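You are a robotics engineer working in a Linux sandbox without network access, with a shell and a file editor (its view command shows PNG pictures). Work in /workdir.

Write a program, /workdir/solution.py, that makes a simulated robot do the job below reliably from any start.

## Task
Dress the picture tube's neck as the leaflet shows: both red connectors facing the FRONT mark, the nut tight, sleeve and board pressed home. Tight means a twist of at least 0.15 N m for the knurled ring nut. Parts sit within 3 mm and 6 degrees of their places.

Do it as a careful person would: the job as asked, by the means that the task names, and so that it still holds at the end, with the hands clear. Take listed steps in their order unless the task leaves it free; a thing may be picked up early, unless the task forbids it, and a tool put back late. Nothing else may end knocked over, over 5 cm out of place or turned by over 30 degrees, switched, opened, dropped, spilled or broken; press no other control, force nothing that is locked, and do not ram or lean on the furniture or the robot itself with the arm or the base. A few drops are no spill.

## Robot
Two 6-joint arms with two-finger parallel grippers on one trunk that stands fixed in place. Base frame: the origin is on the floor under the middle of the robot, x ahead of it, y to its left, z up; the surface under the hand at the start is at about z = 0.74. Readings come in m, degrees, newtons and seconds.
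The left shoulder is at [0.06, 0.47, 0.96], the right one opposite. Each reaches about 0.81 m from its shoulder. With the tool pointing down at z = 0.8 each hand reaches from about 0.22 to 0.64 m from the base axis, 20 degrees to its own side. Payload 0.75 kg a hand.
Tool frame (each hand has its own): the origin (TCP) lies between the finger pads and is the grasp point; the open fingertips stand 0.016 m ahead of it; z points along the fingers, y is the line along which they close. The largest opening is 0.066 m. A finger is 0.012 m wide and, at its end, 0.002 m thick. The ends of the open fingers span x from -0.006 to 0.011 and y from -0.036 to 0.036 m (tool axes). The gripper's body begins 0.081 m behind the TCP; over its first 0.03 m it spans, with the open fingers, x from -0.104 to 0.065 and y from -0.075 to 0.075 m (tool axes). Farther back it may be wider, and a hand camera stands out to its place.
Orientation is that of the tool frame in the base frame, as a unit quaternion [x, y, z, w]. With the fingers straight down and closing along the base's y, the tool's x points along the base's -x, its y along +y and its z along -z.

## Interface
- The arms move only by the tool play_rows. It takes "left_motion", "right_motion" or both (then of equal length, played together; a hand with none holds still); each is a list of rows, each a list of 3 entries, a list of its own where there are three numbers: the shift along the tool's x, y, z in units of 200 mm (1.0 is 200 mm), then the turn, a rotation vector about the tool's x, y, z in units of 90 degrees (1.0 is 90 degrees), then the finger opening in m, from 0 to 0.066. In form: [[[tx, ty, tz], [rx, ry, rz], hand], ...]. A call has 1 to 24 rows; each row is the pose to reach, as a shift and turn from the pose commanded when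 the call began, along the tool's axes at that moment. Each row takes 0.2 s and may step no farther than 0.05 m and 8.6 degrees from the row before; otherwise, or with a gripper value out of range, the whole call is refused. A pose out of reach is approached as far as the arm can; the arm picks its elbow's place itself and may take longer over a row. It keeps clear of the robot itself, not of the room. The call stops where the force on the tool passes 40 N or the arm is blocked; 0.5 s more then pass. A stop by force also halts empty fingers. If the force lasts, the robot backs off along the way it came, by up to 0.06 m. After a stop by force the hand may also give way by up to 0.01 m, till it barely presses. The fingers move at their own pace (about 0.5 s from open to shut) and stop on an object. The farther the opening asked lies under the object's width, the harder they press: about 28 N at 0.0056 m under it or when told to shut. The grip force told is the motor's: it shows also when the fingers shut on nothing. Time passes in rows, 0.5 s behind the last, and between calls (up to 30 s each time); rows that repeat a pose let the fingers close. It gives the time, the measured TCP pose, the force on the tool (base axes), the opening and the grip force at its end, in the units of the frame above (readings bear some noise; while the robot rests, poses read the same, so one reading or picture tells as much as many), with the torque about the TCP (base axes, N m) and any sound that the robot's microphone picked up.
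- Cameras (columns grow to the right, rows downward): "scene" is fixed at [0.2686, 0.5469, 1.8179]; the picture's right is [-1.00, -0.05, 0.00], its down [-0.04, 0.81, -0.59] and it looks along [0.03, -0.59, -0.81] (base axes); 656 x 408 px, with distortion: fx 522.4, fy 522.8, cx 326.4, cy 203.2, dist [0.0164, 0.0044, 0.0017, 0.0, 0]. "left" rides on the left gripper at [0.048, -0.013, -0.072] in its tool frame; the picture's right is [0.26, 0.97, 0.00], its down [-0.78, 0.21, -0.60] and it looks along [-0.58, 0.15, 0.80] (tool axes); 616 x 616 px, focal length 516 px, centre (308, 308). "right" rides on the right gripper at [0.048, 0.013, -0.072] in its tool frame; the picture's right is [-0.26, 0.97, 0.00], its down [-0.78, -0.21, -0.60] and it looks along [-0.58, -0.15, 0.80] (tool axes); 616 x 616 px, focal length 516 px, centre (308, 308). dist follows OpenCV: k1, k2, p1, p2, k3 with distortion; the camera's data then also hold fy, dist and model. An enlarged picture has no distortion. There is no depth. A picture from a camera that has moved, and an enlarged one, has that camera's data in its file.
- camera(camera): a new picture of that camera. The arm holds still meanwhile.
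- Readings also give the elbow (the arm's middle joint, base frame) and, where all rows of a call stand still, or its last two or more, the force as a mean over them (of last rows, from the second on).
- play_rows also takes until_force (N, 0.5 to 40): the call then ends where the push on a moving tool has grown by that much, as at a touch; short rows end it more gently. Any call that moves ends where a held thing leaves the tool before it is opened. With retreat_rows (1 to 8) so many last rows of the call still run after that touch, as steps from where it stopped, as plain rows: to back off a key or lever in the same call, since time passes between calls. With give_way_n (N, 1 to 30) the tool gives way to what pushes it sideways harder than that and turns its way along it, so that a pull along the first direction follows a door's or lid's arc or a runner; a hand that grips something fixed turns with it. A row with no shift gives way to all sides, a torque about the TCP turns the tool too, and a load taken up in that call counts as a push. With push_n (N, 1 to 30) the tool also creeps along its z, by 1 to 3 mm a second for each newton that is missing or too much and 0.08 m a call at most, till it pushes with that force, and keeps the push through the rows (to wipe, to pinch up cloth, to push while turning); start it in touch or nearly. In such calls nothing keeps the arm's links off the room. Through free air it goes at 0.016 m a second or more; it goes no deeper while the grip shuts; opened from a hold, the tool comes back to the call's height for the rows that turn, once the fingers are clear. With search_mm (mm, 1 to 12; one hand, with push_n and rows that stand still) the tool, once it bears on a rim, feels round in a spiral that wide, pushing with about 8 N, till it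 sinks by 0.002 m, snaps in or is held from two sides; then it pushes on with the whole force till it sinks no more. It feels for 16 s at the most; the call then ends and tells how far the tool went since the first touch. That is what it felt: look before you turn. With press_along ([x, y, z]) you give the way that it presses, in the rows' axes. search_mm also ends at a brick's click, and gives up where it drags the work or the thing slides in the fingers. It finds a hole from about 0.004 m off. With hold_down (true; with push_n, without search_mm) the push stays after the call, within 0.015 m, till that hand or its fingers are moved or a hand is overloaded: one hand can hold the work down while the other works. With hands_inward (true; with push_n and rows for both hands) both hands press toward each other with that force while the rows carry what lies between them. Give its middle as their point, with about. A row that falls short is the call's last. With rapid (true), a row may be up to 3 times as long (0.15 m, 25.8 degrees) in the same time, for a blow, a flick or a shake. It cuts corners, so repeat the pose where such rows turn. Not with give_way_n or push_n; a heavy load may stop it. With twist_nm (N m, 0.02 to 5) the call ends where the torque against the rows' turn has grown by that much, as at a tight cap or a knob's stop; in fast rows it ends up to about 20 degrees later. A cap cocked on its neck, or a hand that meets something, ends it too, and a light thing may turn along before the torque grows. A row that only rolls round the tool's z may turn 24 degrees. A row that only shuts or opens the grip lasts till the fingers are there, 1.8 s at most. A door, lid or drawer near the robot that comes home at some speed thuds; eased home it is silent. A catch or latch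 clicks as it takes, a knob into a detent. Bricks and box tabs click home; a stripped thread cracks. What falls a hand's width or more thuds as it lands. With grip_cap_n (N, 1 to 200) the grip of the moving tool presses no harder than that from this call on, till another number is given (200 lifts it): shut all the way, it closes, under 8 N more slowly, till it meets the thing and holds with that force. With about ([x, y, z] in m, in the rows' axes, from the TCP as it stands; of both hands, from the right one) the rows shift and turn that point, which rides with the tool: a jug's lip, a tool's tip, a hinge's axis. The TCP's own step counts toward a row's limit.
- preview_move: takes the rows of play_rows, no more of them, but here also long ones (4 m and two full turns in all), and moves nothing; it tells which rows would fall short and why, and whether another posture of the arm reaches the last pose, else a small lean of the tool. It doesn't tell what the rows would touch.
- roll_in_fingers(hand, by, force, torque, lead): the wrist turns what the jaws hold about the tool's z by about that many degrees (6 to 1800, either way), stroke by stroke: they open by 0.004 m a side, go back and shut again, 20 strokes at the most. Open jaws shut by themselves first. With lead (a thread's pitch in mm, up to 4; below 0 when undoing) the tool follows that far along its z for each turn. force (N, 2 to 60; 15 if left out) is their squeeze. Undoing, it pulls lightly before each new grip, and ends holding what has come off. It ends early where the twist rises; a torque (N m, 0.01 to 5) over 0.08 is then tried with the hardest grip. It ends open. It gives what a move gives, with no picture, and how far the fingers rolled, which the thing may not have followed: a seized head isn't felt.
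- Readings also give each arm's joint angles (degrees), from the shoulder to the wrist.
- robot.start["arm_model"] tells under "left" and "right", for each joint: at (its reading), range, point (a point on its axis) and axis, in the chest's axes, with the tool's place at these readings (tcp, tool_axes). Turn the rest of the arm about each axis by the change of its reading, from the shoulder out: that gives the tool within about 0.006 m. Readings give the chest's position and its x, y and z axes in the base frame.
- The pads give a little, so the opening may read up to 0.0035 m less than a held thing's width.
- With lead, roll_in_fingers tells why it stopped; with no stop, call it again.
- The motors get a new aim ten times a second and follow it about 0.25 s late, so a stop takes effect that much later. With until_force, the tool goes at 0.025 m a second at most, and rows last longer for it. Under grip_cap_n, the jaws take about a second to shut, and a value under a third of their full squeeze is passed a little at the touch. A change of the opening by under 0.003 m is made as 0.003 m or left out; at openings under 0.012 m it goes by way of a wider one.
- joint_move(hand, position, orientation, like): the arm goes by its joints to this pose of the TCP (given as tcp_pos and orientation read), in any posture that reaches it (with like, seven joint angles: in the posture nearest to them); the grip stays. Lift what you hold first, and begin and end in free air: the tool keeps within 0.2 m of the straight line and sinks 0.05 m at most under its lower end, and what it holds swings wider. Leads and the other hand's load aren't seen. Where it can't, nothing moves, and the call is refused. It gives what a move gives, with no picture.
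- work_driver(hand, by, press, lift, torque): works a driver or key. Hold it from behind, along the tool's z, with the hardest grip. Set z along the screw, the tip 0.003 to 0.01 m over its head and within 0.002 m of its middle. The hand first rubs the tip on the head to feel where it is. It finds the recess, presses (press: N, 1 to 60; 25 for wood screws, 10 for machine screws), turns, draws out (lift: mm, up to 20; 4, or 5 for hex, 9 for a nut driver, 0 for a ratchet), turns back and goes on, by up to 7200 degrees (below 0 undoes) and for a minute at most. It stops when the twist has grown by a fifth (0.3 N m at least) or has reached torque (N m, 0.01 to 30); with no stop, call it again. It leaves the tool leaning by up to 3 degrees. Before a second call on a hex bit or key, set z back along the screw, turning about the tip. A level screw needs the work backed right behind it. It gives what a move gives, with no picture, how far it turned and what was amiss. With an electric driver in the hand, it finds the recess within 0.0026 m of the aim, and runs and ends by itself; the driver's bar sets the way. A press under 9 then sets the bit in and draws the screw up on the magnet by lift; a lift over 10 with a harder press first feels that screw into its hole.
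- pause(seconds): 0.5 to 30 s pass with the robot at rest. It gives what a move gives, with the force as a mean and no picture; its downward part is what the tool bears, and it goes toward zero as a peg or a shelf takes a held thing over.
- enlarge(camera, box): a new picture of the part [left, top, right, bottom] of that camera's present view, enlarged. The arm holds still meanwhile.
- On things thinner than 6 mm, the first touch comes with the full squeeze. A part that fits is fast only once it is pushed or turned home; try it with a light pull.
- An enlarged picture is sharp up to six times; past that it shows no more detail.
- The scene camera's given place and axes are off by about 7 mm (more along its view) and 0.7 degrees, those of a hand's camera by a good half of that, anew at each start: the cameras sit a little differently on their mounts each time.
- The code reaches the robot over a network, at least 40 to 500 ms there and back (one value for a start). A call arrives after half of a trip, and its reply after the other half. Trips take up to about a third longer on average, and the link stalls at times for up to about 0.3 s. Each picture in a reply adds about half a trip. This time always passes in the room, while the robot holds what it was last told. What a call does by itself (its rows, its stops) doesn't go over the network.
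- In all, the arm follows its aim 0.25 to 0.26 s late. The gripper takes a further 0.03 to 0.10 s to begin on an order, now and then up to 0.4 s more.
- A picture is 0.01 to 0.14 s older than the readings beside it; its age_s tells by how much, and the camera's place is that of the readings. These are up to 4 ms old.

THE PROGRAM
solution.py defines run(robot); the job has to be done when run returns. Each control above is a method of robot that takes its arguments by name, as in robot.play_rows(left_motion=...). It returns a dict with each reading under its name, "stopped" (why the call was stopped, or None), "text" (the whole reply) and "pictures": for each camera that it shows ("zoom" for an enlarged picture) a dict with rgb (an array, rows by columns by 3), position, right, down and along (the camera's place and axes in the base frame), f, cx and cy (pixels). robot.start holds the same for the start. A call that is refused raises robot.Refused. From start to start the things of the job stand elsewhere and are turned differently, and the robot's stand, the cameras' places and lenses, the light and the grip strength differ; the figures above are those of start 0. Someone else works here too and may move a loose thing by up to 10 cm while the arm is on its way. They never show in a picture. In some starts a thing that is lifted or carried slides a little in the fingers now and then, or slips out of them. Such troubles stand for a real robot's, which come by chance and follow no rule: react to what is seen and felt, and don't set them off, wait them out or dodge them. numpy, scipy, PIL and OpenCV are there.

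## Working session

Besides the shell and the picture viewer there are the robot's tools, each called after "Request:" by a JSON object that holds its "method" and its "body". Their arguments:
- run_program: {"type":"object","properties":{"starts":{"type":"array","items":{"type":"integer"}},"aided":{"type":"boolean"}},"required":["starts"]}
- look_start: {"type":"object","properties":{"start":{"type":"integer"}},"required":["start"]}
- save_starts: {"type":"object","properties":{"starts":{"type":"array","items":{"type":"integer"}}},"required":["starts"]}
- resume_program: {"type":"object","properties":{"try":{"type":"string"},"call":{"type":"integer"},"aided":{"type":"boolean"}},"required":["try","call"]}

Start 0 reads:
time: 0.0
left_tcp_pos: [0.3966, 0.4707, 1.0958]
left_orientation: [0.0, 1.0, 0.0, -0.006]
left_ft_force: [0.2, 0.4, 0.2]
left_torque: [0.0, 0.0, 0.0]
left_opening: 0.066
left_gripper_force: 0.0
left_joint angles: [-0.1, -3.5, 0.0, 87.3, 0.0, 96.9, -0.2]
left_elbow: [0.1009, 0.4698, 1.263]
right_tcp_pos: [0.3327, -0.2531, 1.1008]
right_orientation: [-0.001, 1.0, -0.004, -0.005]
right_ft_force: [-0.4, 0.9, -0.3]
right_torque: [-0.01, -0.03, 0.01]
right_opening: 0.066
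right_gripper_force: 0.0
right_joint angles: [38.5, -1.1, 0.0, 83.5, 0.0, 98.4, 38.3]
right_elbow: [0.1021, -0.4371, 1.261]
chest position: [-0.0, 0.0, 0.9599]
chest axes: [[1.0, 0.0, 0.0], [0.0, 1.0, 0.0], [0.0, 0.0, 1.0]]
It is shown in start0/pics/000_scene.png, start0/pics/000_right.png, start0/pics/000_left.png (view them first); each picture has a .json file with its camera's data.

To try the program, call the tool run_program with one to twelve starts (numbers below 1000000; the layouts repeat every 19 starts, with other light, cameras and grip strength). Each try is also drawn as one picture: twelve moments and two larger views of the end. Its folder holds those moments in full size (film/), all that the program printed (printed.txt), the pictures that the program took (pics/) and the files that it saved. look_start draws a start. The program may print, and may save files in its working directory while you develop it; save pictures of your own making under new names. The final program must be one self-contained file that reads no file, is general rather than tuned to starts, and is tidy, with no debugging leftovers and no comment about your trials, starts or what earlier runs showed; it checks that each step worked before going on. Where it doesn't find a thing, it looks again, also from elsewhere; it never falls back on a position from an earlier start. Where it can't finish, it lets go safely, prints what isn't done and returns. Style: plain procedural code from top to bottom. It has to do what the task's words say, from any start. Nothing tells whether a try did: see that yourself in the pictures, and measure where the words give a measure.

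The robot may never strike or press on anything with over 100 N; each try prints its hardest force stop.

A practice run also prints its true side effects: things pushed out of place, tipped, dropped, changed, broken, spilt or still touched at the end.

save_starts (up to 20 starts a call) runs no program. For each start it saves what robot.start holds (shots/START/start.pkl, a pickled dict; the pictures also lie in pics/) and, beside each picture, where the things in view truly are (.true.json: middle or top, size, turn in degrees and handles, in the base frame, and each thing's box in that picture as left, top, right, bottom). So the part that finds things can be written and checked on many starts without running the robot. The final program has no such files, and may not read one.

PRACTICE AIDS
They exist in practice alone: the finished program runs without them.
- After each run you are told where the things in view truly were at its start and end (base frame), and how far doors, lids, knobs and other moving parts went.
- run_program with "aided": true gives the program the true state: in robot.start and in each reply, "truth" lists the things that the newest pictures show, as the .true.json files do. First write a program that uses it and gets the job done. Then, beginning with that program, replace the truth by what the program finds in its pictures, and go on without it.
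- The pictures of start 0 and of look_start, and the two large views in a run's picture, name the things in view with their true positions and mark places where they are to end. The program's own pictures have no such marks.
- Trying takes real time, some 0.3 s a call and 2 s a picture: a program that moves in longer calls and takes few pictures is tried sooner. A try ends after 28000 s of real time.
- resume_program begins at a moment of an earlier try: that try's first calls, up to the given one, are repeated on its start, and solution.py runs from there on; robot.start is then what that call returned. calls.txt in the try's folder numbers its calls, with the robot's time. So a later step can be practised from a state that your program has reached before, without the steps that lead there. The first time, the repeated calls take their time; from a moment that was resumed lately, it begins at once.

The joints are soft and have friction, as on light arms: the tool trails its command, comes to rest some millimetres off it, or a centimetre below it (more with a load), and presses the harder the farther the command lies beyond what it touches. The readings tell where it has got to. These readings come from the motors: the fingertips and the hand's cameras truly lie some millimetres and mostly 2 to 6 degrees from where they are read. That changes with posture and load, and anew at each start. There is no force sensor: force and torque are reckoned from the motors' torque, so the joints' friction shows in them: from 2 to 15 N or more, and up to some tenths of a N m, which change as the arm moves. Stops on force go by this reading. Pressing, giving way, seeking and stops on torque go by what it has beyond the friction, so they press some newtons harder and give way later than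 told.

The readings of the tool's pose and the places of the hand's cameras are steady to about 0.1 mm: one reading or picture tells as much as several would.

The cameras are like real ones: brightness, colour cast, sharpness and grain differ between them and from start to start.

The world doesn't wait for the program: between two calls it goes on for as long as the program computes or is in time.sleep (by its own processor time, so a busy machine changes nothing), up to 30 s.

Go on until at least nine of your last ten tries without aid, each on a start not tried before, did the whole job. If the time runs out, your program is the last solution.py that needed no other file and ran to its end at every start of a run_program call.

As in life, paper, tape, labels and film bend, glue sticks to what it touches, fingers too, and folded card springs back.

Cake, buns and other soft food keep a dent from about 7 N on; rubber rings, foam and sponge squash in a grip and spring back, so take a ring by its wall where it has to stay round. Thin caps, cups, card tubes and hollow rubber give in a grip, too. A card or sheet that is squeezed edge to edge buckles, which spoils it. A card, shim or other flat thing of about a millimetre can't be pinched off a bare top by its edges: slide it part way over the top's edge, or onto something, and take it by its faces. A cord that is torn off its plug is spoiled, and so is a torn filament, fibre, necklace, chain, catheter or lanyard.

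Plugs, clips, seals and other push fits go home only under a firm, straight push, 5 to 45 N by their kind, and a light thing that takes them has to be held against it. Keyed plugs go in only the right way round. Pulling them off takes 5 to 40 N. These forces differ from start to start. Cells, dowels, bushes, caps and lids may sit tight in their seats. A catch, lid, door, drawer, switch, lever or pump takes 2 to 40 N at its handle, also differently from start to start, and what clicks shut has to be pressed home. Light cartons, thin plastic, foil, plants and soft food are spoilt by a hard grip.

```bash
cd /workdir && ls -laR . | head -50 && for f in start0/pics/*.json; do echo $f; cat $f; echo; done; nproc; free -g; python3 -c "import cv2, numpy, scipy, sys; print(cv2.__version__, numpy.__version__, scipy.__version__, sys.version)"
```

```text
.:
total 16
drwxr-xr-x  4 agent agent 4096 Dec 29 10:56 .
drwxr-xr-x 22 root  root  4096 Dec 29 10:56 ..
drwxr-xr-x  2 agent agent 4096 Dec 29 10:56 pics
drwxr-xr-x  3 agent agent 4096 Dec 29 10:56 start0

./pics:
total 8
drwxr-xr-x 2 agent agent 4096 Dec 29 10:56 .
drwxr-xr-x 4 agent agent 4096 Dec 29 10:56 ..

./start0:
total 12
drwxr-xr-x 3 agent agent 4096 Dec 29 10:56 .
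drwxr-xr-x 4 agent agent 4096 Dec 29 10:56 ..
drwxr-xr-x 2 agent agent 4096 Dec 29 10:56 pics

./start0/pics:
total 1384
drwxr-xr-x 2 agent agent   4096 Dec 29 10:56 .
drwxr-xr-x 3 agent agent   4096 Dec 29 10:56 ..
-rw-r--r-- 1 agent agent    196 Jan  1  1970 000_left.json
-rw-r--r-- 1 agent agent 529333 Jan  1  1970 000_left.png
-rw-r--r-- 1 agent agent    199 Jan  1  1970 000_right.json
-rw-r--r-- 1 agent agent 493677 Jan  1  1970 000_right.png
-rw-r--r-- 1 agent agent    273 Jan  1  1970 000_scene.json
-rw-r--r-- 1 agent agent 365344 Jan  1  1970 000_scene.png
start0/pics/000_left.json
{"position": [0.3492, 0.4579, 1.1684], "right": [-0.255, 0.9669, 0.0023], "down": [0.783, 0.2052, 0.5873], "along": [0.5674, 0.1515, -0.8094], "f": 516.1, "cx": 308.0, "cy": 308.0, "age_s": 0.025}
start0/pics/000_right.json
{"position": [0.2857, -0.2404, 1.1737], "right": [0.2545, 0.967, -0.0114], "down": [0.7822, -0.1989, 0.5905], "along": [0.5687, -0.1591, -0.807], "f": 516.1, "cx": 308.0, "cy": 308.0, "age_s": 0.032}
start0/pics/000_scene.json
{"position": [0.2686, 0.5469, 1.8179], "right": [-0.9986, -0.0524, 0.0], "down": [-0.0424, 0.8076, -0.5883], "along": [0.0308, -0.5874, -0.8087], "f": 522.4, "cx": 326.4, "cy": 203.2, "fy": 522.8, "dist": [0.0164, 0.0044, 0.0017, 0.0, 0], "model": "radial", "age_s": 0.024}
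2
               total        used        free      shared  buff/cache   available
Mem:               3           0           3           0           0           3
Swap:              0           0           0
4.12.0 2.3.5 1.16.1 3.13.15 (main, Aug  5 2026, 12:25:43) [GCC 15.3.0]
```

View /workdir/start0/pics/000_scene.png

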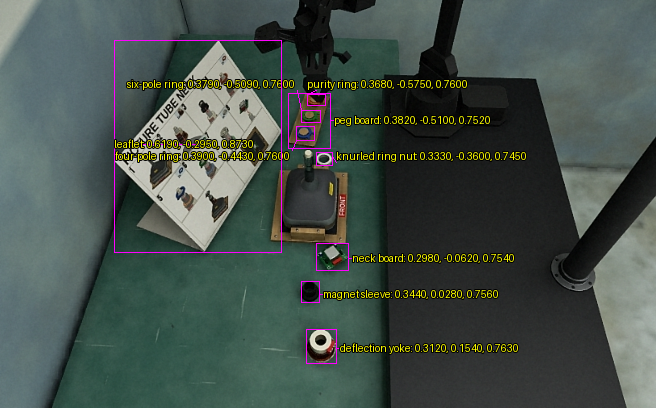

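View /workdir/start0/pics/000_right.png

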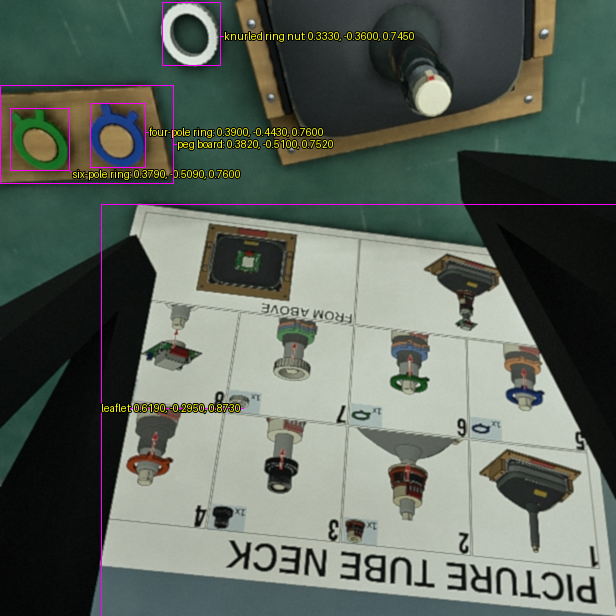

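View /workdir/start0/pics/000_left.png

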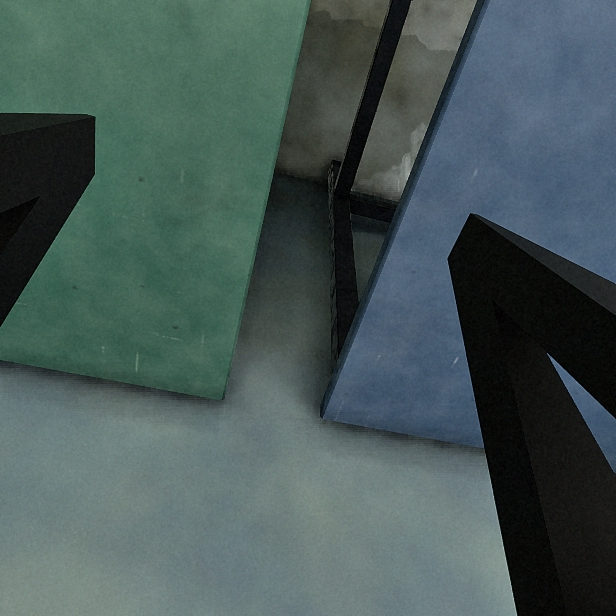

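Request:
{"method": "save_starts", "body": {"starts": [0,1,2,3,4,5,6,7,8,9,10,11,12,13,14,15,16,17,18]}}

```text
shots/0: start.pkl, pics/000_scene.true.json, pics/000_right.true.json, pics/000_left.true.json
shots/1: start.pkl, pics/000_scene.true.json, pics/000_right.true.json, pics/000_left.true.json
shots/2: start.pkl, pics/000_scene.true.json, pics/000_right.true.json, pics/000_left.true.json
shots/3: start.pkl, pics/000_scene.true.json, pics/000_right.true.json, pics/000_left.true.json
shots/4: start.pkl, pics/000_scene.true.json, pics/000_right.true.json, pics/000_left.true.json
shots/5: start.pkl, pics/000_scene.true.json, pics/000_right.true.json, pics/000_left.true.json
shots/6: start.pkl, pics/000_scene.true.json, pics/000_right.true.json, pics/000_left.true.json
shots/7: start.pkl, pics/000_scene.true.json, pics/000_right.true.json, pics/000_left.true.json
shots/8: start.pkl, pics/000_scene.true.json, pics/000_right.true.json, pics/000_left.true.json
shots/9: start.pkl, pics/000_scene.true.json, pics/000_right.true.json, pics/000_left.true.json
shots/10: start.pkl, pics/000_scene.true.json, pics/000_right.true.json, pics/000_left.true.json
shots/11: start.pkl, pics/000_scene.true.json, pics/000_right.true.json, pics/000_left.true.json
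shots/12: start.pkl, pics/000_scene.true.json, pics/000_right.true.json, pics/000_left.true.json
shots/13: start.pkl, pics/000_scene.true.json, pics/000_right.true.json, pics/000_left.true.json
shots/14: start.pkl, pics/000_scene.true.json, pics/000_right.true.json, pics/000_left.true.json
shots/15: start.pkl, pics/000_scene.true.json, pics/000_right.true.json, pics/000_left.true.json
shots/16: start.pkl, pics/000_scene.true.json, pics/000_right.true.json, pics/000_left.true.json
shots/17: start.pkl, pics/000_scene.true.json, pics/000_right.true.json, pics/000_left.true.json
shots/18: start.pkl, pics/000_scene.true.json, pics/000_right.true.json, pics/000_left.true.json
```

Request:
{"method": "look_start", "body": {"start": 1}}

```text
time: 0.0
left_tcp_pos: [0.2628, 0.1215, 1.1002]
left_orientation: [0.002, 1.0, 0.007, -0.004]
left_ft_force: [-0.1, 0.2, -0.3]
left_torque: [0.01, 0.01, 0.01]
left_opening: 0.0659
left_gripper_force: 0.0
left_joint angles: [59.8, 10.1, 0.0, 69.3, 0.0, 101.5, 59.6]
left_elbow: [0.1159, 0.3742, 1.245]
right_tcp_pos: [0.28, -0.0687, 1.0993]
right_orientation: [-0.003, 1.0, -0.007, -0.003]
right_ft_force: [1.4, 0.2, 0.2]
right_torque: [-0.03, 0.03, -0.01]
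right_opening: 0.0659
right_gripper_force: 0.2
right_joint angles: [61.3, 23.4, 0.0, 49.6, 0.0, 107.9, 60.9]
right_elbow: [0.1439, -0.3169, 1.2119]
chest position: [-0.0001, 0.0, 0.96]
chest axes: [[1.0, 0.0, 0.0], [0.0, 1.0, 0.0], [0.0, 0.0, 1.0]]
pictures: runs/002_start1/pics/000_scene.png, runs/002_start1/pics/000_right.png, runs/002_start1/pics/000_left.png
```

```bash
cd /workdir && cat shots/0/pics/000_scene.true.json; echo; cat shots/0/pics/000_right.true.json; echo; python3 -c "
import pickle, numpy as np
s=pickle.load(open('shots/0/start.pkl','rb'))
for k,v in s.items():
    if k=='pictures':
        for c,p in v.items(): print(c,{a:(b.shape if hasattr(b,'shape') else b) for a,b in p.items()})
    else: print(k,':',v)
"
python3 -c "
from PIL import Image
ims=[Image.open(f'shots/{i}/pics/000_scene.png') for i in range(19)]
print([i.size for i in ims])
for k in range(0,19,6):
    W=Image.new('RGB',(656*2,408*3))
    for j,im in enumerate(ims[k:k+6]): W.paste(im,((j%2)*656,(j//2)*408))
    W.save(f'pics/sc{k}.png')
"
```

```text
{"time_s": 0.0, "things": [{"name": "deflection yoke", "centre": [0.312, 0.154, 0.763], "size": [0.062, 0.062, 0.047], "yaw": -116.0, "tilt": 0, "foot_top_z": [0.74, 0.787], "box": [306, 329, 336, 363]}, {"name": "purity ring", "centre": [0.368, -0.575, 0.76], "size": [0.044, 0.051, 0.004], "yaw": -85.0, "tilt": 0, "foot_top_z": [0.758, 0.762], "box": [307, 94, 325, 105]}, {"name": "four-pole ring", "centre": [0.39, -0.443, 0.76], "size": [0.044, 0.051, 0.004], "yaw": -120.0, "tilt": 0, "foot_top_z": [0.758, 0.762], "box": [296, 126, 314, 140]}, {"name": "six-pole ring", "centre": [0.379, -0.509, 0.76], "size": [0.044, 0.051, 0.004], "yaw": -95.0, "tilt": 0, "foot_top_z": [0.758, 0.762], "box": [301, 110, 320, 122]}, {"name": "magnet sleeve",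 "centre": [0.344, 0.028, 0.756], "size": [0.042, 0.042, 0.032], "yaw": -104.0, "tilt": 0, "foot_top_z": [0.74, 0.772], "box": [301, 281, 319, 302]}, {"name": "knurled ring nut", "centre": [0.333, -0.36, 0.745], "size": [0.041, 0.041, 0.011], "yaw": 159.0, "tilt": 0, "foot_top_z": [0.74, 0.751], "box": [316, 152, 332, 165]}, {"name": "neck board", "centre": [0.298, -0.062, 0.754], "size": [0.056, 0.05, 0.028], "yaw": -143.0, "tilt": 0, "foot_top_z": [0.74, 0.768], "box": [316, 243, 348, 270]}, {"name": "leaflet", "centre": [0.619, -0.295, 0.873], "size": [0.42, 0.193, 0.265], "yaw": -110.0, "tilt": 0, "foot_top_z": [0.74, 1.005], "box": [114, 40, 281, 252]}, {"name": "peg board", "centre": [0.382, -0.51, 0.752], "size": [0.2, 0.075, 0.024], "yaw": -100.0, "tilt": 0, "foot_top_z": [0.74, 0.764], "box": [288, 93, 330, 148]}]}
{"time_s": 0.0, "things": [{"name": "deflection yoke", "centre": [0.312, 0.154, 0.763], "size": [0.062, 0.062, 0.047], "yaw": -116.0, "tilt": 0, "foot_top_z": [0.74, 0.787]}, {"name": "purity ring", "centre": [0.368, -0.575, 0.76], "size": [0.044, 0.051, 0.004], "yaw": -85.0, "tilt": 0, "foot_top_z": [0.758, 0.762]}, {"name": "four-pole ring", "centre": [0.39, -0.443, 0.76], "size": [0.044, 0.051, 0.004], "yaw": -120.0, "tilt": 0, "foot_top_z": [0.758, 0.762], "box": [90, 103, 145, 167]}, {"name": "six-pole ring", "centre": [0.379, -0.509, 0.76], "size": [0.044, 0.051, 0.004], "yaw": -95.0, "tilt": 0, "foot_top_z": [0.758, 0.762], "box": [10, 108, 69, 170]}, {"name": "magnet sleeve", "centre": [0.344, 0.028, 0.756], "size": [0.042, 0.042, 0.032], "yaw": -104.0, "tilt": 0, "foot_top_z": [0.74, 0.772]}, {"name": "knurled ring nut", "centre": [0.333, -0.36, 0.745], "size": [0.041, 0.041, 0.011], "yaw": 159.0, "tilt": 0, "foot_top_z": [0.74, 0.751], "box":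 [162, 2, 220, 65]}, {"name": "neck board", "centre": [0.298, -0.062, 0.754], "size": [0.056, 0.05, 0.028], "yaw": -143.0, "tilt": 0, "foot_top_z": [0.74, 0.768]}, {"name": "leaflet", "centre": [0.619, -0.295, 0.873], "size": [0.42, 0.193, 0.265], "yaw": -110.0, "tilt": 0, "foot_top_z": [0.74, 1.005], "box": [101, 204, 616, 616]}, {"name": "peg board", "centre": [0.382, -0.51, 0.752], "size": [0.2, 0.075, 0.024], "yaw": -100.0, "tilt": 0, "foot_top_z": [0.74, 0.764], "box": [0, 85, 173, 183]}]}
stopped : None
text : time: 0.0
left_tcp_pos: [0.3966, 0.4707, 1.0958]
left_orientation: [0.0, 1.0, 0.0, -0.006]
left_ft_force: [0.2, 0.4, 0.2]
left_torque: [0.0, 0.0, 0.0]
left_opening: 0.066
left_gripper_force: 0.0
left_joint angles: [-0.1, -3.5, 0.0, 87.3, 0.0, 96.9, -0.2]
left_elbow: [0.1009, 0.4698, 1.263]
right_tcp_pos: [0.3327, -0.2531, 1.1008]
right_orientation: [-0.001, 1.0, -0.004, -0.005]
right_ft_force: [-0.4, 0.9, -0.3]
right_torque: [-0.01, -0.03, 0.01]
right_opening: 0.066
right_gripper_force: 0.0
right_joint angles: [38.5, -1.1, 0.0, 83.5, 0.0, 98.4, 38.3]
right_elbow: [0.1021, -0.4371, 1.261]
chest position: [-0.0, 0.0, 0.9599]
chest axes: [[1.0, 0.0, 0.0], [0.0, 1.0, 0.0], [0.0, 0.0, 1.0]]
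time : 0.0
left_tcp_pos : [0.3966, 0.4707, 1.0958]
left_orientation : [0.0, 1.0, 0.0, -0.006]
left_ft_force : [0.2, 0.4, 0.2]
left_torque : [0.0, 0.0, 0.0]
left_opening : 0.066
left_gripper_force : 0.0
left_joint angles : [-0.1, -3.5, 0.0, 87.3, 0.0, 96.9, -0.2]
left_elbow : [0.1009, 0.4698, 1.263]
right_tcp_pos : [0.3327, -0.2531, 1.1008]
right_orientation : [-0.001, 1.0, -0.004, -0.005]
right_ft_force : [-0.4, 0.9, -0.3]
right_torque : [-0.01, -0.03, 0.01]
right_opening : 0.066
right_gripper_force : 0.0
right_joint angles : [38.5, -1.1, 0.0, 83.5, 0.0, 98.4, 38.3]
right_elbow : [0.1021, -0.4371, 1.261]
chest position : [-0.0, 0.0, 0.9599]
chest axes : [[1.0, 0.0, 0.0], [0.0, 1.0, 0.0], [0.0, 0.0, 1.0]]
scene {'position': (3,), 'right': (3,), 'down': (3,), 'along': (3,), 'f': 522.4, 'cx': 326.4, 'cy': 203.2, 'fy': 522.8, 'dist': (5,), 'model': 'radial', 'age_s': 0.024, 'rgb': (408, 656, 3)}
right {'position': (3,), 'right': (3,), 'down': (3,), 'along': (3,), 'f': 516.1, 'cx': 308.0, 'cy': 308.0, 'age_s': 0.032, 'rgb': (616, 616, 3)}
left {'position': (3,), 'right': (3,), 'down': (3,), 'along': (3,), 'f': 516.1, 'cx': 308.0, 'cy': 308.0, 'age_s': 0.025, 'rgb': (616, 616, 3)}
arm_model : {'left': {'at': [-0.13, -3.54, 0.0, 87.34, 0.03, 96.95, -0.2], 'range': [[-175.0, 175.0], [-104.0, 70.0], [0.0, 0.0], [2.0, 178.0], [-175.0, 175.0], [-105.0, 126.0], [-175.0, 175.0]], 'point': [[0.06, 0.47, -0.0481], [0.06, 0.47, 0.0], [0.06, 0.47, 0.0], [0.1009, 0.4701, 0.3031], [0.2998, 0.4706, 0.3247], [0.3992, 0.4708, 0.3355], [0.3978, 0.4707, 0.2308]], 'axis': [[0.0, 0.0, -1.0], [-0.0023, 1.0, 0.0], [0.0, 0.0, 0.0], [-0.0023, 1.0, 0.0], [-0.9942, -0.0023, -0.108], [-0.0023, 1.0, -0.0005], [0.0131, 0.0005, 0.9999]], 'slides': [False, False, False, False, False, False, False], 'tcp': [0.3966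, 0.4707, 0.1358], 'tool_axes': [[-0.9999, 0.0005, 0.0123], [0.0004, 1.0, -0.0005], [-0.0123, -0.0005, -0.9999]]}, 'right': {'at': [38.5, -1.09, 0.0, 83.5, 0.01, 98.41, 38.34], 'range': [[-175.0, 175.0], [-104.0, 70.0], [0.0, 0.0], [2.0, 178.0], [-175.0, 175.0], [-105.0, 126.0], [-175.0, 175.0]], 'point': [[0.06, -0.47, -0.048], [0.06, -0.47, 0.0], [0.06, -0.47, 0.0], [0.1021, -0.4365, 0.3011], [0.2573, -0.3131, 0.3275], [0.3348, -0.2514, 0.3407], [0.3337, -0.2523, 0.236]], 'axis': [[0.0, 0.0, 1.0], [-0.6225, 0.7826, 0.0], [0.0, 0.0, 0.0], [-0.6225, 0.7826, 0.0], [0.7757, 0.6171, 0.1321], [-0.6225, 0.7826, 0.0002], [-0.0113, -0.0088, -0.9999]], 'slides': [False, False, False, False, False, False, False], 'tcp': [0.3327, -0.2531, 0.141], 'tool_axes': [[-0.9999, -0.002, 0.0105], [-0.0021, 1.0, -0.0088], [-0.0105, -0.0088, -0.9999]]}}
[(656, 408), (656, 408), (656, 408), (656, 408), (656, 408), (656, 408), (656, 408), (656, 408), (656, 408), (656, 408), (656, 408), (656, 408), (656, 408), (656, 408), (656, 408), (656, 408), (656, 408), (656, 408), (656, 408)]
```

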